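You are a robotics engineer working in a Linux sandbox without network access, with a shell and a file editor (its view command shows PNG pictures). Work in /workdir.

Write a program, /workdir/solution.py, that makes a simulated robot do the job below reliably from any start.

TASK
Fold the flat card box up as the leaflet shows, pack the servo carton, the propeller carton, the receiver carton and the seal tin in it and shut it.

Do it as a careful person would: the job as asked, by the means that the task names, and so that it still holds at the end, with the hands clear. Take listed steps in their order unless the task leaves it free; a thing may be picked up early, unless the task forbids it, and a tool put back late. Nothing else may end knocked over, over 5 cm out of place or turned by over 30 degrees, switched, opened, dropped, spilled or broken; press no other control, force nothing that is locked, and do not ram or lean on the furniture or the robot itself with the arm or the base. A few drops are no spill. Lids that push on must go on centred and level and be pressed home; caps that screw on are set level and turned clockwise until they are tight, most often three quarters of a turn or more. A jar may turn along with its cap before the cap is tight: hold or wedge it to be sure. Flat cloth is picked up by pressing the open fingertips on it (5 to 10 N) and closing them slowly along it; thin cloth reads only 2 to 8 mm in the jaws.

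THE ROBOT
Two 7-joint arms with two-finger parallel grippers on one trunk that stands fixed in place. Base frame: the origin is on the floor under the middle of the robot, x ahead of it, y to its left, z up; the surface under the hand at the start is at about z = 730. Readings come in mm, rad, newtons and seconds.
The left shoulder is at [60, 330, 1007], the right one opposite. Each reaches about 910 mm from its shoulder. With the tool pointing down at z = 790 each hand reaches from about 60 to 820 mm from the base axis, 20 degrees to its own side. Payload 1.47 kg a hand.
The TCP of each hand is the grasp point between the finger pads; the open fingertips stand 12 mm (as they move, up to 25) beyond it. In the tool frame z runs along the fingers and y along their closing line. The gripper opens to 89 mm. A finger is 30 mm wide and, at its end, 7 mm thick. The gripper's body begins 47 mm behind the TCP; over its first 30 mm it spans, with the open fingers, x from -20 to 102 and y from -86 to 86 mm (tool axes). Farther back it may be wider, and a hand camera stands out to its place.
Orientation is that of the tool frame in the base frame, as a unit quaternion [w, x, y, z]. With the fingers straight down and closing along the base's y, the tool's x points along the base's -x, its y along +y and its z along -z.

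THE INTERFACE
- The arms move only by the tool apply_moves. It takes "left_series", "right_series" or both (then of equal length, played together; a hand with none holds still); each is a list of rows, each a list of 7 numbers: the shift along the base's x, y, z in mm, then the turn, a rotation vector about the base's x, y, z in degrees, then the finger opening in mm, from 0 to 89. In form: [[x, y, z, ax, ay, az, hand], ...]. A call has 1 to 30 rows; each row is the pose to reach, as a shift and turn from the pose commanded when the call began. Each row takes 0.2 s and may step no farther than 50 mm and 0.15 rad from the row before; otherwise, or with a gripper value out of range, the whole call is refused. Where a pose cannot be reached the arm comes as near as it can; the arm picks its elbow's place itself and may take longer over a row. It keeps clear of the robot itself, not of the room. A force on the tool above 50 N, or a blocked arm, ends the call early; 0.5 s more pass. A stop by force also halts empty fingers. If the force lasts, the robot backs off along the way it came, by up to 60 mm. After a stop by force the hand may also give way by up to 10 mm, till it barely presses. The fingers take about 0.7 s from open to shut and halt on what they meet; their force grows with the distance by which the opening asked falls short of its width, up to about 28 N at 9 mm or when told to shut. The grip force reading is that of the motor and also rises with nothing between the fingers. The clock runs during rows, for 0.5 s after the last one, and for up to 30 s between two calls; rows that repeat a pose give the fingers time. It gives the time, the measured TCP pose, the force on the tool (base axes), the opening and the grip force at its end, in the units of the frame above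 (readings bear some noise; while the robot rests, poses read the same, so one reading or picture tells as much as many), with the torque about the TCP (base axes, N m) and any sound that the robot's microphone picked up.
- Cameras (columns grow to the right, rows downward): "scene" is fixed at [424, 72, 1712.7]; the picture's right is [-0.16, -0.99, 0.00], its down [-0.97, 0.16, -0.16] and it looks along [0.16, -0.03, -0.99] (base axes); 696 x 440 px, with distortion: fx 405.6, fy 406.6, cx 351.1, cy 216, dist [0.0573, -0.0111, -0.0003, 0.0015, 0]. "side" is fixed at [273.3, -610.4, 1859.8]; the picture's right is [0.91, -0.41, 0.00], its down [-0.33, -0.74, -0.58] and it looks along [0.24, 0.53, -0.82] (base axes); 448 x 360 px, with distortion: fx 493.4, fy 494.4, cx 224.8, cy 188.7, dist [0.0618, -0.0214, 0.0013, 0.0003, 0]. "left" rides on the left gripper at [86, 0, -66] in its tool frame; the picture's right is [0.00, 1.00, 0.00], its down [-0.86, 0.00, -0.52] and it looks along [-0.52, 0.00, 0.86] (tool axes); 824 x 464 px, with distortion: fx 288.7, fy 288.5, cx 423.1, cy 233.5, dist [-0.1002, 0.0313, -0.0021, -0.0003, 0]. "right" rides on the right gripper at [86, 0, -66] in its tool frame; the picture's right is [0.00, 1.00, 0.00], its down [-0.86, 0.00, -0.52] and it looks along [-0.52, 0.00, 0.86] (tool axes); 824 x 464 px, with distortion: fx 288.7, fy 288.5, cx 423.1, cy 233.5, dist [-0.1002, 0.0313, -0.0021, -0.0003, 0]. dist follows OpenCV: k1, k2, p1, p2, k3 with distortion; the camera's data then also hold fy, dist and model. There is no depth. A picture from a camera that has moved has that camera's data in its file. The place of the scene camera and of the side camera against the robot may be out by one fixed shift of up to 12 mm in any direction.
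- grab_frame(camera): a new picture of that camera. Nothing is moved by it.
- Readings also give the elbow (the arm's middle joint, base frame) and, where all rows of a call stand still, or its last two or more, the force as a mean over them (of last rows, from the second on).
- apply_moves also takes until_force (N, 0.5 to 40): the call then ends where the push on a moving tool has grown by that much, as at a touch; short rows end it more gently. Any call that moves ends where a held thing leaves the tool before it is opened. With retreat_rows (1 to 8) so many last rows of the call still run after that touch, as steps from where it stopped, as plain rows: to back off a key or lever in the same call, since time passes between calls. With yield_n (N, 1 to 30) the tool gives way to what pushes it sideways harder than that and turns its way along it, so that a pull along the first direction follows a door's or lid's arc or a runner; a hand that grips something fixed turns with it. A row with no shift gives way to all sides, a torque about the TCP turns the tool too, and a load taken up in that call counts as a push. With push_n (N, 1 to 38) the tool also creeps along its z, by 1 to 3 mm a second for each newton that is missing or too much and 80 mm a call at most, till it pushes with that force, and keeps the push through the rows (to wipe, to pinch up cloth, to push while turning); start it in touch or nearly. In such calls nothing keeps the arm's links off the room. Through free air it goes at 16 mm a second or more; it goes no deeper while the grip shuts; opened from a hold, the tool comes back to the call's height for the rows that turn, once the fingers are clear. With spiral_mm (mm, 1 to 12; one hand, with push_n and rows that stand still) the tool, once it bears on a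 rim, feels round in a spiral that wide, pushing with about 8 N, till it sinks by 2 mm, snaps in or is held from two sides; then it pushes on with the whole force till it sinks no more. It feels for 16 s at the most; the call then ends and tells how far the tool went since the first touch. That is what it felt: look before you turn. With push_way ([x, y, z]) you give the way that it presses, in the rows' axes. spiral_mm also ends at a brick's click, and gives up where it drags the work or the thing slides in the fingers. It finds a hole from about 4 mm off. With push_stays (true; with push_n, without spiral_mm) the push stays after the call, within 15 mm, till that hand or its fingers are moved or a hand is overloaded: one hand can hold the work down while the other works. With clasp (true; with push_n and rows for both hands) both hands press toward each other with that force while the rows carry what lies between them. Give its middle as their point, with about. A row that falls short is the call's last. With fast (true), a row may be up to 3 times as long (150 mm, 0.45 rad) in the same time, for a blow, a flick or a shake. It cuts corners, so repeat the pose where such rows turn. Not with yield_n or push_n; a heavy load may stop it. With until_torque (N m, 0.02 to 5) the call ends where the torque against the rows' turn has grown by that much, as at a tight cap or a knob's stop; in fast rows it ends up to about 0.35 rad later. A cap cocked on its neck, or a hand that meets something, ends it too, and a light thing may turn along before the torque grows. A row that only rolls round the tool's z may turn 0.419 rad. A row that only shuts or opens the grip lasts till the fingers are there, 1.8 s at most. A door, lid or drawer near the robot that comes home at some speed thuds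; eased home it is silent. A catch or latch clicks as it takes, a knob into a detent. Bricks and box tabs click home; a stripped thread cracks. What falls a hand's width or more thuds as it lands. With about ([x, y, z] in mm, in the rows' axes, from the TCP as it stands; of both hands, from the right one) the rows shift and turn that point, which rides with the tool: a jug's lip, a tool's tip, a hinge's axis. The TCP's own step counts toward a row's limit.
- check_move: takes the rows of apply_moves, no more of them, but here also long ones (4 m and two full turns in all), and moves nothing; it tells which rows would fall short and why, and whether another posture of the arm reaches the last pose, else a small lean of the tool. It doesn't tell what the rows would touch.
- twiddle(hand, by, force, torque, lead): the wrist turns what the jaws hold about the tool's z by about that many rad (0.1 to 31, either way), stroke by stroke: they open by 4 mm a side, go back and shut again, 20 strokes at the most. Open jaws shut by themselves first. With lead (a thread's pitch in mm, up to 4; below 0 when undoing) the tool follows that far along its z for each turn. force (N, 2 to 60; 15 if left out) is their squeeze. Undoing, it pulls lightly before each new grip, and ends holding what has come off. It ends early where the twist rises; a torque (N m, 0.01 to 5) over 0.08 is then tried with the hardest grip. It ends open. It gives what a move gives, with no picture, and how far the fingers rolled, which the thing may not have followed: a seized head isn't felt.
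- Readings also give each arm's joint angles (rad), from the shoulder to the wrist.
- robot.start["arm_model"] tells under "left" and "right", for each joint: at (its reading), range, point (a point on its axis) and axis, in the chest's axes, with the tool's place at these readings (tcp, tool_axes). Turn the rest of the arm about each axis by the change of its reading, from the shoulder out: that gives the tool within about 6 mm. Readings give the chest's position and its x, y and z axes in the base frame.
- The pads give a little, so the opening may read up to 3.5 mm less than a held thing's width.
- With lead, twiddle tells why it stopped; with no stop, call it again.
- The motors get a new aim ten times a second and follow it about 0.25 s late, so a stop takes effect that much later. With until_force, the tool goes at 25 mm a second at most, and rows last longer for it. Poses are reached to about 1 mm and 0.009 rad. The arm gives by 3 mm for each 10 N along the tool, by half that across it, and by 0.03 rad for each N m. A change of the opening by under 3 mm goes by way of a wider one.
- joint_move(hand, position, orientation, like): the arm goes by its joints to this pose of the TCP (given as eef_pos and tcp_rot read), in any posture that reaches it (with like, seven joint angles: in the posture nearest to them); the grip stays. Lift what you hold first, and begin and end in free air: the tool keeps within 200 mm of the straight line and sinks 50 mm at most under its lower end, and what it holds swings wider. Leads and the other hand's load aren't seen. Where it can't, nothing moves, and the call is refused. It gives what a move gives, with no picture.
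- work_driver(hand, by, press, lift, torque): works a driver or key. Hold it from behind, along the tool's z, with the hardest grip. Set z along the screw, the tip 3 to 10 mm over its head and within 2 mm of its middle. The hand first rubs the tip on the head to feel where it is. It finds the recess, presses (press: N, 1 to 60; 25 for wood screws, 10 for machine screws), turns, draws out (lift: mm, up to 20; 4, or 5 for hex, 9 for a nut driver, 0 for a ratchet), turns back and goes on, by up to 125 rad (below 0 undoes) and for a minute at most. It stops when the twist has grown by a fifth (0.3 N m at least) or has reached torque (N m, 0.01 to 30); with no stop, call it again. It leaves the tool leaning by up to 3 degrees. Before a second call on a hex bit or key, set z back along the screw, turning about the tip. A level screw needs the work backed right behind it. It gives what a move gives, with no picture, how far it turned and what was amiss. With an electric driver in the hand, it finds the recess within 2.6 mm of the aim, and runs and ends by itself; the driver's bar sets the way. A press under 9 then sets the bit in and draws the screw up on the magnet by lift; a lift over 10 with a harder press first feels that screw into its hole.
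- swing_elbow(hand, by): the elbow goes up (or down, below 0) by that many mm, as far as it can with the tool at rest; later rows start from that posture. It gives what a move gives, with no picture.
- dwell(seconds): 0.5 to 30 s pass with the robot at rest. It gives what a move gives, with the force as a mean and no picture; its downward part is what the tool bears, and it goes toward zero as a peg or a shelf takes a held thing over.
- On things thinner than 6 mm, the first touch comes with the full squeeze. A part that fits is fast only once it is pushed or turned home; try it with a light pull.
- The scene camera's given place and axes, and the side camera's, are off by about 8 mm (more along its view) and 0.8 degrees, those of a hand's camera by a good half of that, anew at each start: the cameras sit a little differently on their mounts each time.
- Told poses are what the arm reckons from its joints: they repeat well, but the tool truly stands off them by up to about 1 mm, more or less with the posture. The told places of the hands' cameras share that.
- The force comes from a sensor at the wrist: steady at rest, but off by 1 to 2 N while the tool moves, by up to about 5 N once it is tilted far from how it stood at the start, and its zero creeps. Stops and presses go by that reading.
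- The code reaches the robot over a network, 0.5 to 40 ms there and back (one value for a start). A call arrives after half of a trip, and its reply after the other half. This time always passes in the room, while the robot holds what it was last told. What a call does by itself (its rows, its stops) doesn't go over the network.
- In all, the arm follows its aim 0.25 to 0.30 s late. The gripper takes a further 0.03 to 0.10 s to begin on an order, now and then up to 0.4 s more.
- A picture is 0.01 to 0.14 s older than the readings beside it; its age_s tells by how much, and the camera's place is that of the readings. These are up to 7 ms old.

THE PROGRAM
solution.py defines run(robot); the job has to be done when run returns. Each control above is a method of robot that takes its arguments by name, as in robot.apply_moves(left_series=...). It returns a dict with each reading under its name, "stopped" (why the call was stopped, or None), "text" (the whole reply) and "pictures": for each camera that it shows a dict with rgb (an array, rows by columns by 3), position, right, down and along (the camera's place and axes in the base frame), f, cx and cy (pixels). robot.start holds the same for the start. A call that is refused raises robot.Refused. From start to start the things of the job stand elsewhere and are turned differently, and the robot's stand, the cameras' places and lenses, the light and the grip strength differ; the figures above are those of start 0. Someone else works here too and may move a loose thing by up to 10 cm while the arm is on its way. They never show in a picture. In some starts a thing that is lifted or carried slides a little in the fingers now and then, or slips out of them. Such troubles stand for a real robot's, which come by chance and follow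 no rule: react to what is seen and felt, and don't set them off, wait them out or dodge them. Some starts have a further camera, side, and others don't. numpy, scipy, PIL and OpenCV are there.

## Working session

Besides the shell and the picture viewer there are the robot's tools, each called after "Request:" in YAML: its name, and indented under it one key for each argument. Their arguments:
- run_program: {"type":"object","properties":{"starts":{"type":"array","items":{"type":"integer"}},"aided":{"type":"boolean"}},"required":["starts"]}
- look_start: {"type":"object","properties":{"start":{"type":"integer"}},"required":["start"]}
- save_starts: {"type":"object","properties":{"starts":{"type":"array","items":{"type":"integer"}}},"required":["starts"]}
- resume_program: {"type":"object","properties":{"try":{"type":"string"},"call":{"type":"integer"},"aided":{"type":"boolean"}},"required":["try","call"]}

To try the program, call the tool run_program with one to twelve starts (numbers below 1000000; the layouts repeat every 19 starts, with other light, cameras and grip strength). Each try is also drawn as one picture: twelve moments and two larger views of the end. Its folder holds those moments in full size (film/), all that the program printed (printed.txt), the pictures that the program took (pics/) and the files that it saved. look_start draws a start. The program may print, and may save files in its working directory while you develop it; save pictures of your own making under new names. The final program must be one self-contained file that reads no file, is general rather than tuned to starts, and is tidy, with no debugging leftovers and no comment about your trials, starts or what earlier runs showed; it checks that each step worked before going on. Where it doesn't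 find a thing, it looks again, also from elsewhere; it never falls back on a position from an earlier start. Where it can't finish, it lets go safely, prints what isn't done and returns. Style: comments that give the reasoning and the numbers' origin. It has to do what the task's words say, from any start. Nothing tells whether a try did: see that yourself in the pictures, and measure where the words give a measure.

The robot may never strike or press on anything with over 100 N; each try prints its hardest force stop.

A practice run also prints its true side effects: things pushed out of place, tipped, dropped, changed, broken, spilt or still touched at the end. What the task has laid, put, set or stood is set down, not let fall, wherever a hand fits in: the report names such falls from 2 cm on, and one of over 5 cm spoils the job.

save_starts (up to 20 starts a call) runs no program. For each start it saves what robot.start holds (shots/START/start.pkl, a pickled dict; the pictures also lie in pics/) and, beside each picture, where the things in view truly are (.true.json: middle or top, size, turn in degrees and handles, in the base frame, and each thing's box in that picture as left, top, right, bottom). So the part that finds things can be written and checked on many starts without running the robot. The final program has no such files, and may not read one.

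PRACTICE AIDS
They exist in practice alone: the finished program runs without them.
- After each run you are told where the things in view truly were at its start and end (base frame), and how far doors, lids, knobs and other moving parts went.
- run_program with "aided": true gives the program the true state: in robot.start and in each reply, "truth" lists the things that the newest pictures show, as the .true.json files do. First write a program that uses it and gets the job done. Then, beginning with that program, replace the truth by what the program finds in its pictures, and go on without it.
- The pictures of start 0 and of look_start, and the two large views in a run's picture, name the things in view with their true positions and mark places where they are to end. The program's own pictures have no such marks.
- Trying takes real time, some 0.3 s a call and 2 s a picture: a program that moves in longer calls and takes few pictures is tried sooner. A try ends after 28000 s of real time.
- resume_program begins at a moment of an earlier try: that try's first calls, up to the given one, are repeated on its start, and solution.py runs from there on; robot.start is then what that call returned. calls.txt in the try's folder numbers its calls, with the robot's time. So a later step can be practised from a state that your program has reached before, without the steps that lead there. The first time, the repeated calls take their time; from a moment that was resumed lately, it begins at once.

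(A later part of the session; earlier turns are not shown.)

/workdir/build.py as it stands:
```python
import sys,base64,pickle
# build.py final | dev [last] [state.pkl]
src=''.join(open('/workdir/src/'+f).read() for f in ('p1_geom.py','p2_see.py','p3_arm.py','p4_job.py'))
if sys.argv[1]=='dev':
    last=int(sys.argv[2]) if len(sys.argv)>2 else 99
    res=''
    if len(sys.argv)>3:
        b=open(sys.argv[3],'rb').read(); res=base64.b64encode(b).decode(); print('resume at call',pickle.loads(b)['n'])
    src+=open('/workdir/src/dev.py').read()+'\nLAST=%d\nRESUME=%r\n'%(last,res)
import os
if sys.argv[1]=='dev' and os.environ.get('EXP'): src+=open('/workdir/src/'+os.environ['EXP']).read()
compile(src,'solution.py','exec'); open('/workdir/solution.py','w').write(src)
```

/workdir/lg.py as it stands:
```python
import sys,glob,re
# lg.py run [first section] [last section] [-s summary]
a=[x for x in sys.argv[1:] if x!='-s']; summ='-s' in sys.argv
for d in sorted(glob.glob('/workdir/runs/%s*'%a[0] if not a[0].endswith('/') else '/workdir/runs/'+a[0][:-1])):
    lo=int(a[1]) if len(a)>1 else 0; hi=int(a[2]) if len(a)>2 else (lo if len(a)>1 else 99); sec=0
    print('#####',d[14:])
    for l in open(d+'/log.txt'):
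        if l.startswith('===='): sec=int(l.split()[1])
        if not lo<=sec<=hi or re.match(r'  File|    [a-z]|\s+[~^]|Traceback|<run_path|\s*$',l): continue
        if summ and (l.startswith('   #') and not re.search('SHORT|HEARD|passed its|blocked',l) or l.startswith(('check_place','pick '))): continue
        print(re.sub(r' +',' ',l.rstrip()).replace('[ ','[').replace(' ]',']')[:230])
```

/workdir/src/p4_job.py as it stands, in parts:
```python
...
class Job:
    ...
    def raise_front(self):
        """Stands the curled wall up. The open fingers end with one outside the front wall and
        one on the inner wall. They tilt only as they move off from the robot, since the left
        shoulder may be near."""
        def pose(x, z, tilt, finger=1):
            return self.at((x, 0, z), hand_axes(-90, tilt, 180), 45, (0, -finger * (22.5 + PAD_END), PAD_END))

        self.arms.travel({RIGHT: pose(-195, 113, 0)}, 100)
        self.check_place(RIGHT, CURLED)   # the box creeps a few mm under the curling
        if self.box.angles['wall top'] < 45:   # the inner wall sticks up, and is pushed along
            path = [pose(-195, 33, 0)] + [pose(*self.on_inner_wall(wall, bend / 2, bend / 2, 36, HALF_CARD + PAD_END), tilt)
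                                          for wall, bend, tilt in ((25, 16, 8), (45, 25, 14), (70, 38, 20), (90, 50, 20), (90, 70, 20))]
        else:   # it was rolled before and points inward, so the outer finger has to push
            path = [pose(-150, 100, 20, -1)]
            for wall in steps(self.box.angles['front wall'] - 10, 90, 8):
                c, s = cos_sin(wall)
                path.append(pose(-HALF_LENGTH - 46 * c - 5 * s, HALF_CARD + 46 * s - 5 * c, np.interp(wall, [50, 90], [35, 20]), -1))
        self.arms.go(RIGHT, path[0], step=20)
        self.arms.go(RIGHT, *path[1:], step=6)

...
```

```bash
cd /workdir && python3 lg.py 038 4 | grep -v -E "look:|withdraw" | head -50
```

```text
##### 038_start11
==== 4 exp call 137 t=417 real 1
look #140 q0.99 [465.8 216.6 -0.3] err [0.8 -0.4 -0.3] FW=47 WT=61 IW=31 LS=89 LFE=88 LBE=89 RS=89 RFE=88 RBE=91
 truth (465,217,0) t0 LS=88 RS=88 LBE=89 LFE=88 RFE=88 RBE=90 WT=57 IW=36
 #141 425s pin:905 L[48.4 0. 74.3] w70 F[-0.4 -0.5 -0.4] || FW=51
check_place #142 q0.98 [465.8 215.9 -0.2] err [0.8 -1.1 -0.2]
 #143 426s pin:907 L[32. 0.1 11.3] w70 F[-0.3 -0.6 -0.4]
 #144 429s pin:908 L[30.4 -0.5 6.6] w71 F[-3.4 -0.7 13.1]
 #145 431s pin:909 L[30.8 -0.7 6.2] w73 F[-7.8 0.2 23.1] || (466,217,0)
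check_place #146 q0.89 [466.1 215.6 -0.1] err [0.1 -1.4 -0.1]
 #147 434s raise_front:1113 R[-222.1 -0.1 109.4] w45 F[0.2 -0.2 -0.4] || IW=35
check_place #148 q0.94 [460.1 213.4 -0.6] err [-5.9 -3.6 -0.6]
 #149 436s raise_front:1123 R[-124.7 0.5 106.3] w45 F[-0.6 -0.9 -0.3] || (466,216,0)
 #150 441s raise_front:1124 R[-71.5 0.4 53.3] w45 F[-0.9 -0.9 0.2] || (467,216,0) FW=65 WT=60 IW=36
 #151 442s raise_front:1124 R[-56.3 0.3 53.8] w45 F[-2.3 -0.8 -0.3] || FW=82 LFE=89 RFE=89 WT=57
 #152 447s roll_front:1138 R[-61.8 0.3 15.8] w30 F[2.7 -0.1 0.7] || LS=90 RS=90 FW=88 LFE=90 RFE=90 WT=90 IW=64
 #153 448s roll_front:1139 R[-63.2 -1.2 15.9] w23 F[9.3 1.4 -0.5] || FW=89 WT=92 IW=69
 #154 450s roll_front:1143 R[-65.3 -1.3 17.2] w14 F[14.1 1.3 0.5] || RS=89 WT=73 IW=100
 #155 452s roll_front:1143 R[-67.1 -1.1 17.2] w10 F[13.5 1.1 -0.2] || FW=90 WT=70 IW=110
 #156 453s roll_front:1146 R[-67.4 -1.1 17.] w9 F[6.7 -2.2 3.6] || WT=72 IW=108
 #157 456s roll_front:1147 R[-67.3 -1.1 16.9] w13 F[0.7 -0.3 -0.3] || LS=89 WT=78 IW=101
 #158 457s roll_front:1148 R[-67.7 -1.2 17.1] w26 F[0.3 -0.3 -0.3] || IW=100
 #159 459s seat_tabs:1156 R[-73.5 5.1 65.] w25 F[0.5 -0.8 -0.4] || WT=79
 #160 460s seat_tabs:1159 R[-72.6 4.7 62.7] w0 F[0.6 -0.5 -0.2]
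 #161 463s seat_tabs:1160 R[-72. 5.2 54.2] w0 F[-0.5 -2.6 6.1] || WT=81 IW=98 HEARD click, click
 #162 464s seat_tabs:1163 R[-72.8 4.9 65.] w0 F[0.8 -0.5 -0.3]
 #163 465s release:915 R[-73. 4.5 87.] w0 F[0.8 -0.4 -0.4]
look #169 q1.00 [468. 216.3 -0.3] err [1. 0.3 -0.3] FW=87 WT=90 IW=90 LS=89 LFE=90 LBE=90 RS=90 RFE=90 RBE=92
 truth (467,216,0) t0 LS=89 RS=89 FW=90 LBE=89 LFE=90 RFE=90 RBE=90 WT=81 IW=98
ALL DONE
end calls 169 t=473 real 64 (467,216,0) t0 LS=89 RS=89 FW=90 LBE=89 LFE=90 RFE=90 RBE=90 WT=81 IW=98
```

```bash
cd /workdir && sed -i 's/self.check_place(RIGHT, CURLED) /self.check_place(RIGHT, [{}] + CURLED) /' src/p4_job.py && python3 build.py dev
```

```text
(no output)
```

Request:
run_program:
  starts: [19,20,21,22,23,24,25,28,30,32,34,36]
  aided: true

```text
start 19: the program ran to its end; ended at 925 s after 395 calls; force stops 0; side effects: none; picture: runs/039_start19/film.png
truly, at the start (base frame, mm): flat card box middle [508.0, 117.0, 731.0], turned -85.0 degrees; servo carton middle [469.0, -164.0, 740.0], turned -42.0 degrees; flat card box inside top [510.0, 117.0, 733.0], turned -85.0 degrees; propeller carton middle [607.0, -109.0, 739.0], turned -103.0 degrees; receiver carton middle [793.0, -35.0, 739.0], turned 106.0 degrees; seal tin middle [678.0, -80.0, 739.0], turned 170.0 degrees; flat card box left back ear middle [598.0, 234.0, 731.0], turned to 0.0 degrees (shut 90.0, open 0.0); flat card box back wall middle [608.0, 126.0, 731.0], turned to -0.0 degrees (shut 90.0, open 0.0); flat card box left side middle [498.0, 225.0, 731.0], turned to 0.0 degrees (shut 90.0, open 0.0); flat card box left lid wing middle [698.0, 233.0, 731.0], turned to 0.0 degrees (shut 90.0, open 0.0); flat card box lid middle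 [703.0, 135.0, 731.0], turned to 0.0 degrees (shut 90.0, open 0.0); blue test plug middle [537.0, 367.0, 736.0], turned 90.0 degrees; flat card box right back ear middle [618.0, 19.0, 731.0], turned to 0.0 degrees (shut 90.0, open 0.0); flat card box left front ear middle [396.0, 216.0, 731.0], turned to -0.0 degrees (shut 90.0, open 0.0); flat card box front wall middle [408.0, 108.0, 731.0], turned to -0.0 degrees (shut 90.0, open 0.0); flat card box right side middle [518.0, 10.0, 731.0], turned to 0.0 degrees (shut 90.0, open 0.0)
truly, at the end (base frame, mm): flat card box middle [430.0, 111.0, 731.0], turned -90.0 degrees; servo carton middle [401.0, 144.0, 743.0], turned 0.0 degrees; flat card box inside top [432.0, 111.0, 733.0], turned -90.0 degrees; propeller carton middle [460.0, 146.0, 742.0], turned -90.0 degrees; receiver carton middle [401.0, 80.0, 742.0], turned 0.0 degrees; seal tin middle [459.0, 77.0, 742.0], turned 155.0 degrees; flat card box left lid wing middle [435.0, 189.0, 761.0], turned to 93.1 degrees (shut 90.0, open 0.0); flat card box right lid wing middle [434.0, 31.0, 761.0], turned to 87.8 degrees (shut 90.0, open 0.0); flat card box left side middle [430.0, 195.0, 756.0], turned to 89.5 degrees (shut 90.0, open 0.0); flat card box right side middle [430.0, 27.0, 756.0], turned to 89.9 degrees (shut 90.0, open 0.0); flat card box left back ear middle [504.0, 168.0, 756.0], turned to 89.4 degrees (shut 90.0, open 0.0); flat card box lid middle [437.0, 111.0, 779.0], turned to 92.8 degrees (shut 90.0, open 0.0); flat card box left front ear middle [357.0, 166.0, 756.0], turned to 89.6 degrees (shut 90.0, open 0.0); flat card box right back ear middle [504.0, 54.0, 756.0], turned to 89.6 degrees (shut 90.0, open 0.0); flat card box right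 front ear middle [357.0, 56.0, 756.0], turned to 89.6 degrees (shut 90.0, open 0.0); flat card box wall top middle [357.0, 111.0, 780.0], turned to 81.1 degrees (shut 90.0, open 0.0)
truly, parts that move: flat card box left back ear turns from 90 (shut) to 0 (open) degrees: 0 at the start, -28.1 to 152.2 on the way, 89.4 at the end; flat card box back wall turns from 90 (shut) to 0 (open) degrees: -0 at the start, -0.1 to 90.5 on the way, 87.4 at the end; flat card box left side turns from 90 (shut) to 0 (open) degrees: 0 at the start, 0 to 146.8 on the way, 89.5 at the end; flat card box left lid wing turns from 90 (shut) to 0 (open) degrees: 0 at the start, 0 to 155.7 on the way, 93.1 at the end; flat card box lid turns from 90 (shut) to 0 (open) degrees: 0 at the start, -0.6 to 92.9 on the way, 92.8 at the end; flat card box right back ear turns from 90 (shut) to 0 (open) degrees: 0 at the start, -27.9 to 154.7 on the way, 89.6 at the end; flat card box left front ear turns from 90 (shut) to 0 (open) degrees: -0 at the start, -28.2 to 148.6 on the way, 89.6 at the end; flat card box front wall turns from 90 (shut) to 0 (open) degrees: -0 at the start, -0 to 90.5 on the way, 89.5 at the end
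ALL DONE
end calls 395 t=924 real 996 (430,111,0) t0 LS=90 RS=90 FW=90 BW=87 LBE=89 LFE=90 RFE=90 RBE=90 WT=81 IW=98 LID=93 FL=87 LW=93 RW=88

start 20: the program ran to its end; ended at 820 s after 349 calls; force stops 0; side effects: spares box is still touched; propeller carton was let fall 2 cm into its place; picture: runs/039_start20/film.png
truly, at the start (base frame, mm): flat card box middle [379.0, 185.0, 731.0], turned -65.0 degrees; servo carton middle [433.0, -2.0, 740.0], turned -69.0 degrees; flat card box inside top [381.0, 186.0, 733.0], turned -65.0 degrees; propeller carton middle [681.0, 26.0, 739.0], turned -57.0 degrees; receiver carton middle [455.0, -104.0, 739.0], turned -79.0 degrees; seal tin middle [568.0, -75.0, 739.0], turned 131.0 degrees; flat card box left back ear middle [425.0, 325.0, 731.0], turned to 0.0 degrees (shut 90.0, open 0.0); flat card box right side middle [425.0, 87.0, 731.0], turned to 0.0 degrees (shut 90.0, open 0.0); flat card box left side middle [334.0, 284.0, 731.0], turned to -0.0 degrees (shut 90.0, open 0.0); flat card box back wall middle [471.0, 228.0, 731.0], turned to -0.0 degrees (shut 90.0, open 0.0); flat card box right front ear middle [331.0, 44.0, 731.0], turned to -0.0 degrees (shut 90.0, open 0.0); blue test plug middle [437.0, 417.0, 736.0], turned 90.0 degrees; flat card box right back ear middle [515.0, 129.0, 731.0], turned to 0.0 degrees (shut 90.0, open 0.0); flat card box left lid wing middle [519.0, 358.0, 731.0], turned to 0.0 degrees (shut 90.0, open 0.0); flat card box lid middle [557.0, 268.0, 731.0], turned to 0.0 degrees (shut 90.0, open 0.0); blue test lead middle [342.0, 441.0, 733.0]
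truly, at the end (base frame, mm): flat card box middle [183.0, 110.0, 739.0], turned -89.0 degrees; servo carton middle [502.0, -116.0, 740.0], turned -167.0 degrees; flat card box inside top [185.0, 111.0, 741.0], turned -89.0 degrees; propeller carton middle [409.0, 3.0, 739.0], turned -93.0 degrees; receiver carton middle [454.0, -104.0, 739.0], turned -79.0 degrees; seal tin middle [240.0, 99.0, 745.0], turned 43.0 degrees; flat card box right lid wing middle [367.0, 33.0, 797.0], turned to 81.8 degrees (shut 90.0, open 0.0); flat card box lid flap middle [434.0, 117.0, 825.0], turned to 70.5 degrees (shut 90.0, open 0.0); flat card box lid middle [369.0, 115.0, 779.0], turned to -2.7 degrees (shut 90.0, open 0.0); flat card box right back ear middle [263.0, 55.0, 756.0], turned to 84.4 degrees (shut 90.0, open 0.0); flat card box left lid wing middle [363.0, 194.0, 797.0], turned to 93.2 degrees (shut 90.0, open 0.0); flat card box back wall middle [281.0, 113.0, 742.0], turned to 30.8 degrees (shut 90.0, open 0.0); flat card box right side middle [188.0, 26.0, 763.0], turned to 89.7 degrees (shut 90.0, open 0.0); blue test lead middle [342.0, 441.0, 733.0]; flat card box left back ear middle [257.0, 169.0, 756.0], turned to 89.4 degrees (shut 90.0, open 0.0); blue test plug middle [437.0, 417.0, 736.0], turned 90.0 degrees
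truly, parts that move: flat card box left back ear turns from 90 (shut) to 0 (open) degrees: 0 at the start, -41.9 to 155.2 on the way, 89.4 at the end; flat card box right side turns from 90 (shut) to 0 (open) degrees: 0 at the start, 0 to 146.7 on the way, 89.7 at the end; flat card box left side turns from 90 (shut) to 0 (open) degrees: -0 at the start, -0 to 149.9 on the way, 89.9 at the end; flat card box back wall turns from 90 (shut) to 0 (open) degrees: -0 at the start, -0.1 to 42.3 on the way, 30.8 at the end; flat card box right front ear turns from 90 (shut) to 0 (open) degrees: -0 at the start, -27.9 to 147 on the way, 89.6 at the end; flat card box right back ear turns from 90 (shut) to 0 (open) degrees: 0 at the start, -27.9 to 155.9 on the way, 84.4 at the end; flat card box left lid wing turns from 90 (shut) to 0 (open) degrees: 0 at the start, 0 to 155.8 on the way, 93.2 at the end; flat card box lid turns from 90 (shut) to 0 (open) degrees: 0 at the start, -4.2 to 0.2 on the way, -2.7 at the end
Trying again: the box has moved
Stopped in packing : the box is not to be seen in any shape that it should have
end calls 349 t=820 real 877 (184,111,1) t6 LS=90 RS=90 FW=90 BW=31 LBE=89 LFE=90 RFE=90 RBE=84 WT=82 IW=97 LID=-3 FL=70 LW=93 RW=82

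start 21: the program ran to its end; ended at 911 s after 391 calls; force stops 0; side effects: none; picture: runs/039_start21/film.png
truly, at the start (base frame, mm): flat card box middle [426.0, 51.0, 731.0], turned -115.0 degrees; servo carton middle [343.0, -259.0, 740.0], turned -4.0 degrees; flat card box inside top [428.0, 50.0, 733.0], turned -115.0 degrees; propeller carton middle [467.0, -161.0, 739.0], turned 172.0 degrees; receiver carton middle [529.0, -191.0, 739.0], turned -86.0 degrees; seal tin middle [675.0, -186.0, 739.0], turned 40.0 degrees; flat card box left side middle [471.0, 149.0, 731.0], turned to 0.0 degrees (shut 90.0, open 0.0); flat card box left front ear middle [378.0, 192.0, 731.0], turned to -0.0 degrees (shut 90.0, open 0.0); flat card box front wall middle [335.0, 93.0, 731.0], turned to -0.0 degrees (shut 90.0, open 0.0); flat card box left back ear middle [562.0, 107.0, 731.0], turned to 0.0 degrees (shut 90.0, open 0.0); flat card box wall top middle [310.0, 104.0, 731.0], turned to -0.0 degrees (shut 90.0, open 0.0); flat card box back wall middle [518.0, 9.0, 731.0], turned to -0.0 degrees (shut 90.0, open 0.0); flat card box inner wall middle [285.0, 116.0, 731.0], turned to 0.0 degrees (shut 90.0, open 0.0); blue test plug middle [437.0, 317.0, 736.0], turned 90.0 degrees; flat card box right side middle [381.0, -47.0, 731.0], turned to 0.0 degrees (shut 90.0, open 0.0); flat card box right front ear middle [288.0, -4.0, 731.0], turned to -0.0 degrees (shut 90.0, open 0.0)
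truly, at the end (base frame, mm): flat card box middle [425.0, 52.0, 731.0], turned -90.0 degrees; servo carton middle [401.0, 83.0, 743.0], turned 0.0 degrees; flat card box inside top [427.0, 52.0, 733.0], turned -90.0 degrees; propeller carton middle [459.0, 86.0, 742.0], turned 180.0 degrees; receiver carton middle [399.0, 20.0, 742.0], turned -180.0 degrees; seal tin middle [458.0, 17.0, 742.0], turned 30.0 degrees; flat card box right lid wing middle [430.0, -28.0, 760.0], turned to 90.6 degrees (shut 90.0, open 0.0); flat card box left lid wing middle [430.0, 130.0, 760.0], turned to 93.1 degrees (shut 90.0, open 0.0); flat card box right side middle [425.0, -32.0, 756.0], turned to 89.9 degrees (shut 90.0, open 0.0); flat card box left side middle [425.0, 136.0, 756.0], turned to 89.7 degrees (shut 90.0, open 0.0); flat card box right back ear middle [499.0, -5.0, 755.0], turned to 89.4 degrees (shut 90.0, open 0.0); flat card box left back ear middle [499.0, 109.0, 756.0], turned to 89.4 degrees (shut 90.0, open 0.0); flat card box lid middle [432.0, 52.0, 779.0], turned to 93.2 degrees (shut 90.0, open 0.0); flat card box right front ear middle [352.0, -3.0, 756.0], turned to 89.6 degrees (shut 90.0, open 0.0); flat card box left front ear middle [352.0, 107.0, 756.0], turned to 89.6 degrees (shut 90.0, open 0.0); flat card box wall top middle [352.0, 52.0, 780.0], turned to 81.3 degrees (shut 90.0, open 0.0)
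truly, parts that move: flat card box left side turns from 90 (shut) to 0 (open) degrees: 0 at the start, 0 to 147.6 on the way, 89.7 at the end; flat card box left front ear turns from 90 (shut) to 0 (open) degrees: -0 at the start, -32.1 to 152.1 on the way, 89.6 at the end; flat card box front wall turns from 90 (shut) to 0 (open) degrees: -0 at the start, -0 to 90.6 on the way, 89.5 at the end; flat card box left back ear turns from 90 (shut) to 0 (open) degrees: 0 at the start, -32 to 152.5 on the way, 89.4 at the end; flat card box wall top turns from 90 (shut) to 0 (open) degrees: -0 at the start, -0 to 98.4 on the way, 81.3 at the end; flat card box back wall turns from 90 (shut) to 0 (open) degrees: -0 at the start, -0.2 to 90.5 on the way, 87.4 at the end; flat card box inner wall turns from 90 (shut) to 0 (open) degrees: 0 at the start, 0 to 110.4 on the way, 97.8 at the end; flat card box right side turns from 90 (shut) to 0 (open) degrees: 0 at the start, 0 to 147.5 on the way, 89.9 at the end
ALL DONE
end calls 391 t=910 real 1001 (425,52,0) t0 LS=90 RS=90 FW=90 BW=87 LBE=89 LFE=90 RFE=90 RBE=89 WT=81 IW=98 LID=93 FL=86 LW=93 RW=91

start 22: the program ran to its end; ended at 915 s after 394 calls; force stops 0; side effects: none; picture: runs/039_start22/film.png
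truly, at the start (base frame, mm): flat card box middle [399.0, 28.0, 731.0], turned -99.0 degrees; servo carton middle [384.0, -225.0, 740.0], turned 179.0 degrees; flat card box inside top [401.0, 28.0, 733.0], turned -99.0 degrees; propeller carton middle [438.0, -156.0, 739.0], turned -107.0 degrees; receiver carton middle [551.0, -195.0, 739.0], turned 49.0 degrees; seal tin middle [712.0, -149.0, 739.0], turned -67.0 degrees; flat card box left back ear middle [515.0, 119.0, 731.0], turned to 0.0 degrees (shut 90.0, open 0.0); flat card box left side middle [416.0, 135.0, 731.0], turned to 0.0 degrees (shut 90.0, open 0.0); flat card box back wall middle [499.0, 13.0, 731.0], turned to -0.0 degrees (shut 90.0, open 0.0); flat card box left lid wing middle [611.0, 94.0, 731.0], turned to 0.0 degrees (shut 90.0, open 0.0); blue test plug middle [487.0, 267.0, 736.0], turned 90.0 degrees; flat card box left front ear middle [315.0, 151.0, 731.0], turned to -0.0 degrees (shut 90.0, open 0.0); flat card box lid middle [593.0, -2.0, 731.0], turned to -0.0 degrees (shut 90.0, open 0.0); blue test plug middle [487.0, 313.0, 736.0], turned 90.0 degrees; blue test lead middle [392.0, 291.0, 733.0]; flat card box front wall middle [300.0, 44.0, 731.0], turned to -0.0 degrees (shut 90.0, open 0.0)
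truly, at the end (base frame, mm): flat card box middle [424.0, 27.0, 731.0], turned -90.0 degrees; servo carton middle [397.0, 62.0, 743.0], turned 179.0 degrees; flat card box inside top [426.0, 27.0, 733.0], turned -90.0 degrees; propeller carton middle [457.0, 63.0, 742.0], turned -91.0 degrees; receiver carton middle [396.0, -3.0, 742.0], turned 0.0 degrees; seal tin middle [455.0, -6.0, 742.0], turned -85.0 degrees; flat card box right lid wing middle [428.0, -52.0, 761.0], turned to 89.8 degrees (shut 90.0, open 0.0); flat card box left lid wing middle [429.0, 106.0, 761.0], turned to 94.1 degrees (shut 90.0, open 0.0); flat card box right side middle [424.0, -57.0, 756.0], turned to 89.4 degrees (shut 90.0, open 0.0); flat card box left side middle [425.0, 112.0, 756.0], turned to 89.5 degrees (shut 90.0, open 0.0); flat card box right back ear middle [497.0, -30.0, 756.0], turned to 89.5 degrees (shut 90.0, open 0.0); flat card box lid middle [431.0, 27.0, 779.0], turned to 93.1 degrees (shut 90.0, open 0.0); flat card box left back ear middle [498.0, 84.0, 756.0], turned to 89.4 degrees (shut 90.0, open 0.0); flat card box right front ear middle [350.0, -27.0, 756.0], turned to 89.6 degrees (shut 90.0, open 0.0); flat card box left front ear middle [351.0, 83.0, 756.0], turned to 89.6 degrees (shut 90.0, open 0.0); blue test plug middle [487.0, 267.0, 736.0], turned 90.0 degrees
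truly, parts that move: flat card box left back ear turns from 90 (shut) to 0 (open) degrees: 0 at the start, -31.9 to 150.9 on the way, 89.4 at the end; flat card box left side turns from 90 (shut) to 0 (open) degrees: 0 at the start, 0 to 147.5 on the way, 89.5 at the end; flat card box back wall turns from 90 (shut) to 0 (open) degrees: -0 at the start, -0.1 to 90.5 on the way, 87.4 at the end; flat card box left lid wing turns from 90 (shut) to 0 (open) degrees: 0 at the start, 0 to 157.1 on the way, 94.1 at the end; flat card box left front ear turns from 90 (shut) to 0 (open) degrees: -0 at the start, -32 to 149.8 on the way, 89.6 at the end; flat card box lid turns from 90 (shut) to 0 (open) degrees: -0 at the start, -0.6 to 93.1 on the way, 93.1 at the end; flat card box front wall turns from 90 (shut) to 0 (open) degrees: -0 at the start, -0 to 90.5 on the way, 89.5 at the end; flat card box right side turns from 90 (shut) to 0 (open) degrees: 0 at the start, 0 to 148 on the way, 89.4 at the end
ALL DONE
end calls 394 t=915 real 1009 (424,27,0) t0 LS=90 RS=89 FW=90 BW=87 LBE=89 LFE=90 RFE=90 RBE=90 WT=81 IW=98 LID=93 FL=87 LW=94 RW=90

start 23: the program ran to its end; ended at 1124 s after 521 calls; force stops 0; side effects: none; picture: runs/039_start23/film.png
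truly, at the start (base frame, mm): flat card box middle [508.0, 176.0, 731.0], turned -105.0 degrees; servo carton middle [407.0, -118.0, 740.0], turned 108.0 degrees; flat card box inside top [509.0, 175.0, 733.0], turned -105.0 degrees; propeller carton middle [385.0, -25.0, 739.0], turned -137.0 degrees; receiver carton middle [323.0, 44.0, 739.0], turned -178.0 degrees; seal tin middle [614.0, -42.0, 739.0], turned -70.0 degrees; flat card box left side middle [536.0, 280.0, 731.0], turned to 0.0 degrees (shut 90.0, open 0.0); flat card box left back ear middle [632.0, 254.0, 731.0], turned to 0.0 degrees (shut 90.0, open 0.0); blue test plug middle [487.0, 417.0, 736.0], turned 90.0 degrees; flat card box left front ear middle [437.0, 307.0, 731.0], turned to -0.0 degrees (shut 90.0, open 0.0); blue test plug middle [487.0, 463.0, 736.0], turned 90.0 degrees; flat card box back wall middle [605.0, 150.0, 731.0], turned to -0.0 degrees (shut 90.0, open 0.0); flat card box front wall middle [410.0, 202.0, 731.0], turned to -0.0 degrees (shut 90.0, open 0.0); flat card box left lid wing middle [725.0, 219.0, 731.0], turned to 0.0 degrees (shut 90.0, open 0.0); flat card box wall top middle [384.0, 209.0, 731.0], turned to -0.0 degrees (shut 90.0, open 0.0); yellow test plug middle [487.0, 512.0, 736.0], turned 90.0 degrees
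truly, at the end (base frame, mm): flat card box middle [442.0, 117.0, 731.0], turned -112.0 degrees; servo carton middle [426.0, 158.0, 743.0], turned -22.0 degrees; flat card box inside top [444.0, 116.0, 733.0], turned -112.0 degrees; propeller carton middle [484.0, 139.0, 742.0], turned 159.0 degrees; receiver carton middle [405.0, 97.0, 742.0], turned 158.0 degrees; seal tin middle [614.0, -42.0, 739.0], turned -70.0 degrees; flat card box wall top middle [374.0, 144.0, 780.0], turned to 81.4 degrees (shut 90.0, open 0.0); flat card box left side middle [473.0, 195.0, 756.0], turned to 89.7 degrees (shut 90.0, open 0.0); flat card box inner wall middle [377.0, 142.0, 757.0], turned to 97.6 degrees (shut 90.0, open 0.0); flat card box left front ear middle [394.0, 195.0, 756.0], turned to 89.6 degrees (shut 90.0, open 0.0); flat card box front wall middle [371.0, 145.0, 756.0], turned to 89.5 degrees (shut 90.0, open 0.0); flat card box left back ear middle [532.0, 143.0, 756.0], turned to 87.4 degrees (shut 90.0, open 0.0); flat card box right front ear middle [354.0, 93.0, 756.0], turned to 89.6 degrees (shut 90.0, open 0.0); flat card box right side middle [411.0, 39.0, 756.0], turned to 90.0 degrees (shut 90.0, open 0.0); flat card box right back ear middle [489.0, 37.0, 755.0], turned to 89.8 degrees (shut 90.0, open 0.0); flat card box back wall middle [533.0, 81.0, 743.0], turned to 29.1 degrees (shut 90.0, open 0.0)
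truly, parts that move: flat card box left side turns from 90 (shut) to 0 (open) degrees: 0 at the start, 0 to 148.5 on the way, 89.7 at the end; flat card box left back ear turns from 90 (shut) to 0 (open) degrees: 0 at the start, -36.4 to 151.9 on the way, 87.4 at the end; flat card box left front ear turns from 90 (shut) to 0 (open) degrees: -0 at the start, -36.4 to 149.3 on the way, 89.6 at the end; flat card box back wall turns from 90 (shut) to 0 (open) degrees: -0 at the start, -0.3 to 40.1 on the way, 29.1 at the end; flat card box front wall turns from 90 (shut) to 0 (open) degrees: -0 at the start, -0 to 90.5 on the way, 89.5 at the end; flat card box left lid wing turns from 90 (shut) to 0 (open) degrees: 0 at the start, 0 to 153.4 on the way, 91.7 at the end; flat card box wall top turns from 90 (shut) to 0 (open) degrees: -0 at the start, -0 to 97.7 on the way, 81.4 at the end; flat card box right side turns from 90 (shut) to 0 (open) degrees: 0 at the start, 0 to 145.3 on the way, 90 at the end
Trying again: the seal tin does not lie still
Trying again: the seal tin does not lie still
Trying again: the seal tin does not lie still
Trying again: the seal tin does not lie still
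Stopped in packing : not packed: seal tin
end calls 521 t=1124 real 1168 (442,117,-22) t0 LS=90 RS=90 FW=90 BW=29 LBE=87 LFE=90 RFE=90 RBE=90 WT=81 IW=98 LID=-3 FL=71 LW=92 RW=81

start 24: the program ran to its end; ended at 909 s after 398 calls; force stops 0; side effects: none; picture: runs/039_start24/film.png
truly, at the start (base frame, mm): flat card box middle [424.0, 156.0, 731.0], turned -75.0 degrees; servo carton middle [282.0, -158.0, 740.0], turned 179.0 degrees; flat card box inside top [426.0, 156.0, 733.0], turned -75.0 degrees; propeller carton middle [406.0, -58.0, 739.0], turned -86.0 degrees; receiver carton middle [595.0, 0.0, 739.0], turned 20.0 degrees; seal tin middle [561.0, -84.0, 739.0], turned -161.0 degrees; flat card box back wall middle [522.0, 182.0, 731.0], turned to -0.0 degrees (shut 90.0, open 0.0); flat card box right side middle [453.0, 52.0, 731.0], turned to 0.0 degrees (shut 90.0, open 0.0); flat card box left side middle [396.0, 260.0, 731.0], turned to 0.0 degrees (shut 90.0, open 0.0); flat card box front wall middle [327.0, 130.0, 731.0], turned to -0.0 degrees (shut 90.0, open 0.0); flat card box right back ear middle [549.0, 78.0, 731.0], turned to 0.0 degrees (shut 90.0, open 0.0); flat card box wall top middle [301.0, 123.0, 731.0], turned to 0.0 degrees (shut 90.0, open 0.0); flat card box left back ear middle [493.0, 286.0, 731.0], turned to 0.0 degrees (shut 90.0, open 0.0); flat card box right front ear middle [354.0, 25.0, 731.0], turned to -0.0 degrees (shut 90.0, open 0.0); flat card box left front ear middle [297.0, 234.0, 731.0], turned to -0.0 degrees (shut 90.0, open 0.0); flat card box inner wall middle [275.0, 116.0, 731.0], turned to 0.0 degrees (shut 90.0, open 0.0)
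truly, at the end (base frame, mm): flat card box middle [424.0, 109.0, 731.0], turned -90.0 degrees; servo carton middle [396.0, 141.0, 743.0], turned 180.0 degrees; flat card box inside top [426.0, 109.0, 733.0], turned -90.0 degrees; propeller carton middle [454.0, 144.0, 742.0], turned -90.0 degrees; receiver carton middle [396.0, 76.0, 742.0], turned 0.0 degrees; seal tin middle [454.0, 73.0, 742.0], turned -167.0 degrees; flat card box right lid wing middle [428.0, 29.0, 760.0], turned to 89.5 degrees (shut 90.0, open 0.0); flat card box left lid wing middle [428.0, 188.0, 760.0], turned to 93.2 degrees (shut 90.0, open 0.0); flat card box right side middle [424.0, 25.0, 756.0], turned to 89.8 degrees (shut 90.0, open 0.0); flat card box left side middle [424.0, 193.0, 756.0], turned to 89.5 degrees (shut 90.0, open 0.0); flat card box right back ear middle [497.0, 52.0, 756.0], turned to 89.4 degrees (shut 90.0, open 0.0); flat card box left back ear middle [497.0, 166.0, 756.0], turned to 89.4 degrees (shut 90.0, open 0.0); flat card box lid middle [431.0, 109.0, 778.0], turned to 93.5 degrees (shut 90.0, open 0.0); flat card box left front ear middle [351.0, 164.0, 756.0], turned to 89.6 degrees (shut 90.0, open 0.0); flat card box right front ear middle [350.0, 54.0, 756.0], turned to 89.6 degrees (shut 90.0, open 0.0); flat card box wall top middle [350.0, 109.0, 780.0], turned to 80.9 degrees (shut 90.0, open 0.0)
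truly, parts that move: flat card box back wall turns from 90 (shut) to 0 (open) degrees: -0 at the start, -0.2 to 90.5 on the way, 87.4 at the end; flat card box right side turns from 90 (shut) to 0 (open) degrees: 0 at the start, 0 to 146.5 on the way, 89.8 at the end; flat card box left side turns from 90 (shut) to 0 (open) degrees: 0 at the start, 0 to 148 on the way, 89.5 at the end; flat card box front wall turns from 90 (shut) to 0 (open) degrees: -0 at the start, -0 to 90.5 on the way, 89.5 at the end; flat card box right back ear turns from 90 (shut) to 0 (open) degrees: 0 at the start, -27.9 to 151.9 on the way, 89.4 at the end; flat card box wall top turns from 90 (shut) to 0 (open) degrees: 0 at the start, 0 to 97.6 on the way, 80.9 at the end; flat card box left back ear turns from 90 (shut) to 0 (open) degrees: 0 at the start, -34.2 to 150.4 on the way, 89.4 at the end; flat card box right front ear turns from 90 (shut) to 0 (open) degrees: -0 at the start, -27.9 to 150.3 on the way, 89.6 at the end
ALL DONE
end calls 398 t=909 real 990 (424,109,0) t0 LS=90 RS=90 FW=90 BW=87 LBE=89 LFE=90 RFE=90 RBE=89 WT=81 IW=98 LID=94 FL=86 LW=93 RW=90

start 25: the program ran to its end; ended at 604 s after 280 calls; force stops 0; side effects: none; picture: runs/039_start25/film.png
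truly, at the start (base frame, mm): flat card box middle [447.0, 163.0, 731.0], turned -96.0 degrees; servo carton middle [294.0, -159.0, 740.0], turned 65.0 degrees; flat card box inside top [449.0, 163.0, 733.0], turned -96.0 degrees; propeller carton middle [355.0, -16.0, 739.0], turned -174.0 degrees; receiver carton middle [474.0, -173.0, 739.0], turned 169.0 degrees; seal tin middle [563.0, -130.0, 739.0], turned 88.0 degrees; flat card box front wall middle [347.0, 175.0, 731.0], turned to -0.0 degrees (shut 90.0, open 0.0); flat card box left side middle [459.0, 271.0, 731.0], turned to 0.0 degrees (shut 90.0, open 0.0); flat card box right side middle [435.0, 56.0, 731.0], turned to 0.0 degrees (shut 90.0, open 0.0); flat card box wall top middle [320.0, 178.0, 731.0], turned to -0.0 degrees (shut 90.0, open 0.0); flat card box back wall middle [547.0, 152.0, 731.0], turned to -0.0 degrees (shut 90.0, open 0.0); flat card box right back ear middle [534.0, 45.0, 731.0], turned to 0.0 degrees (shut 90.0, open 0.0); flat card box left front ear middle [357.0, 282.0, 731.0], turned to -0.0 degrees (shut 90.0, open 0.0); flat card box inner wall middle [293.0, 181.0, 731.0], turned to -0.0 degrees (shut 90.0, open 0.0); flat card box right front ear middle [333.0, 68.0, 731.0], turned to -0.0 degrees (shut 90.0, open 0.0); flat card box left back ear middle [559.0, 259.0, 731.0], turned to 0.0 degrees (shut 90.0, open 0.0)
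truly, at the end (base frame, mm): flat card box middle [470.0, 162.0, 731.0], turned -90.0 degrees; servo carton middle [294.0, -159.0, 740.0], turned 65.0 degrees; flat card box inside top [472.0, 162.0, 733.0], turned -90.0 degrees; propeller carton middle [356.0, -83.0, 739.0], turned -180.0 degrees; receiver carton middle [474.0, -173.0, 739.0], turned 169.0 degrees; seal tin middle [563.0, -130.0, 739.0], turned 88.0 degrees; flat card box left side middle [470.0, 246.0, 756.0], turned to 88.9 degrees (shut 90.0, open 0.0); flat card box right side middle [471.0, 77.0, 756.0], turned to 88.2 degrees (shut 90.0, open 0.0); blue test plug middle [437.0, 367.0, 736.0], turned 90.0 degrees; flat card box left front ear middle [395.0, 217.0, 756.0], turned to 87.0 degrees (shut 90.0, open 0.0); flat card box left back ear middle [544.0, 220.0, 756.0], turned to 88.2 degrees (shut 90.0, open 0.0); flat card box right front ear middle [395.0, 106.0, 756.0], turned to 86.1 degrees (shut 90.0, open 0.0); flat card box right back ear middle [543.0, 104.0, 756.0], turned to 91.7 degrees (shut 90.0, open 0.0); blue test plug middle [437.0, 413.0, 736.0], turned 90.0 degrees; flat card box inner wall middle [377.0, 162.0, 781.0], turned to 71.3 degrees (shut 90.0, open 0.0); flat card box wall top middle [357.0, 161.0, 766.0], turned to 38.8 degrees (shut 90.0, open 0.0)
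truly, parts that move: flat card box front wall turns from 90 (shut) to 0 (open) degrees: -0 at the start, -0 to 92.4 on the way, 40.7 at the end; flat card box left side turns from 90 (shut) to 0 (open) degrees: 0 at the start, 0 to 147.8 on the way, 88.9 at the end; flat card box right side turns from 90 (shut) to 0 (open) degrees: 0 at the start, 0 to 146.7 on the way, 88.2 at the end; flat card box wall top turns from 90 (shut) to 0 (open) degrees: -0 at the start, -0 to 70.6 on the way, 38.8 at the end; flat card box back wall turns from 90 (shut) to 0 (open) degrees: -0 at the start, -0.2 to 0.2 on the way, 0.1 at the end; flat card box right back ear turns from 90 (shut) to 0 (open) degrees: 0 at the start, -28 to 156.6 on the way, 91.7 at the end; flat card box left front ear turns from 90 (shut) to 0 (open) degrees: -0 at the start, -33.2 to 149.4 on the way, 87 at the end; flat card box inner wall turns from 90 (shut) to 0 (open) degrees: -0 at the start, -0 to 120.9 on the way, 71.3 at the end
Stopped in folding the front wall : the front wall is not locked
end calls 280 t=604 real 706 (470,162,0) t0 LS=89 RS=88 FW=41 LBE=88 LFE=87 RFE=86 RBE=92 WT=39 IW=71

start 28: the program ran to its end; ended at 997 s after 445 calls; force stops 0; side effects: none; picture: runs/039_start28/film.png
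truly, at the start (base frame, mm): flat card box middle [506.0, 57.0, 731.0], turned -116.0 degrees; servo carton middle [453.0, -274.0, 740.0], turned 111.0 degrees; flat card box inside top [507.0, 57.0, 733.0], turned -116.0 degrees; propeller carton middle [515.0, -193.0, 739.0], turned 39.0 degrees; receiver carton middle [349.0, -206.0, 739.0], turned -68.0 degrees; seal tin middle [704.0, -228.0, 739.0], turned -36.0 degrees; flat card box front wall middle [415.0, 101.0, 731.0], turned to -0.0 degrees (shut 90.0, open 0.0); flat card box right side middle [458.0, -40.0, 731.0], turned to 0.0 degrees (shut 90.0, open 0.0); flat card box wall top middle [390.0, 113.0, 731.0], turned to -0.0 degrees (shut 90.0, open 0.0); flat card box right front ear middle [366.0, 5.0, 731.0], turned to -0.0 degrees (shut 90.0, open 0.0); flat card box inner wall middle [366.0, 125.0, 731.0], turned to 0.0 degrees (shut 90.0, open 0.0); flat card box back wall middle [596.0, 13.0, 731.0], turned to -0.0 degrees (shut 90.0, open 0.0); flat card box left side middle [553.0, 155.0, 731.0], turned to 0.0 degrees (shut 90.0, open 0.0); flat card box right back ear middle [549.0, -84.0, 731.0], turned to 0.0 degrees (shut 90.0, open 0.0); flat card box left front ear middle [461.0, 199.0, 731.0], turned to -0.0 degrees (shut 90.0, open 0.0); flat card box left back ear middle [643.0, 111.0, 731.0], turned to 0.0 degrees (shut 90.0, open 0.0)
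truly, at the end (base frame, mm): flat card box middle [425.0, 57.0, 731.0], turned -90.0 degrees; servo carton middle [400.0, 90.0, 743.0], turned 180.0 degrees; flat card box inside top [427.0, 57.0, 733.0], turned -90.0 degrees; propeller carton middle [458.0, 92.0, 742.0], turned 0.0 degrees; receiver carton middle [399.0, 25.0, 742.0], turned 180.0 degrees; seal tin middle [456.0, 21.0, 742.0], turned -55.0 degrees; flat card box right lid wing middle [429.0, -23.0, 760.0], turned to 89.5 degrees (shut 90.0, open 0.0); flat card box left lid wing middle [430.0, 136.0, 760.0], turned to 93.3 degrees (shut 90.0, open 0.0); flat card box right side middle [425.0, -27.0, 756.0], turned to 89.4 degrees (shut 90.0, open 0.0); flat card box left side middle [426.0, 141.0, 756.0], turned to 89.4 degrees (shut 90.0, open 0.0); flat card box right back ear middle [498.0, -1.0, 756.0], turned to 89.6 degrees (shut 90.0, open 0.0); flat card box left back ear middle [499.0, 114.0, 756.0], turned to 89.4 degrees (shut 90.0, open 0.0); flat card box lid middle [432.0, 57.0, 779.0], turned to 93.3 degrees (shut 90.0, open 0.0); blue test plug middle [487.0, 267.0, 736.0], turned 90.0 degrees; flat card box right front ear middle [351.0, 3.0, 756.0], turned to 89.6 degrees (shut 90.0, open 0.0); flat card box left front ear middle [352.0, 113.0, 756.0], turned to 89.6 degrees (shut 90.0, open 0.0)
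truly, parts that move: flat card box front wall turns from 90 (shut) to 0 (open) degrees: -0 at the start, -0 to 90.5 on the way, 89.5 at the end; flat card box right side turns from 90 (shut) to 0 (open) degrees: 0 at the start, 0 to 146.4 on the way, 89.4 at the end; flat card box wall top turns from 90 (shut) to 0 (open) degrees: -0 at the start, -0 to 98.3 on the way, 80.8 at the end; flat card box right front ear turns from 90 (shut) to 0 (open) degrees: -0 at the start, -27.9 to 152.6 on the way, 89.6 at the end; flat card box inner wall turns from 90 (shut) to 0 (open) degrees: 0 at the start, 0 to 109.7 on the way, 98.3 at the end; flat card box back wall turns from 90 (shut) to 0 (open) degrees: -0 at the start, -0.1 to 90.5 on the way, 87.4 at the end; flat card box left side turns from 90 (shut) to 0 (open) degrees: 0 at the start, 0 to 147 on the way, 89.4 at the end; flat card box right back ear turns from 90 (shut) to 0 (open) degrees: 0 at the start, -27.9 to 151.2 on the way, 89.6 at the end
ALL DONE
end calls 445 t=996 real 1093 (425,57,0) t0 LS=89 RS=89 FW=90 BW=87 LBE=89 LFE=90 RFE=90 RBE=90 WT=81 IW=98 LID=93 FL=86 LW=93 RW=90

start 30: the program ran to its end; ended at 929 s after 397 calls; force stops 0; side effects: none; picture: runs/039_start30/film.png
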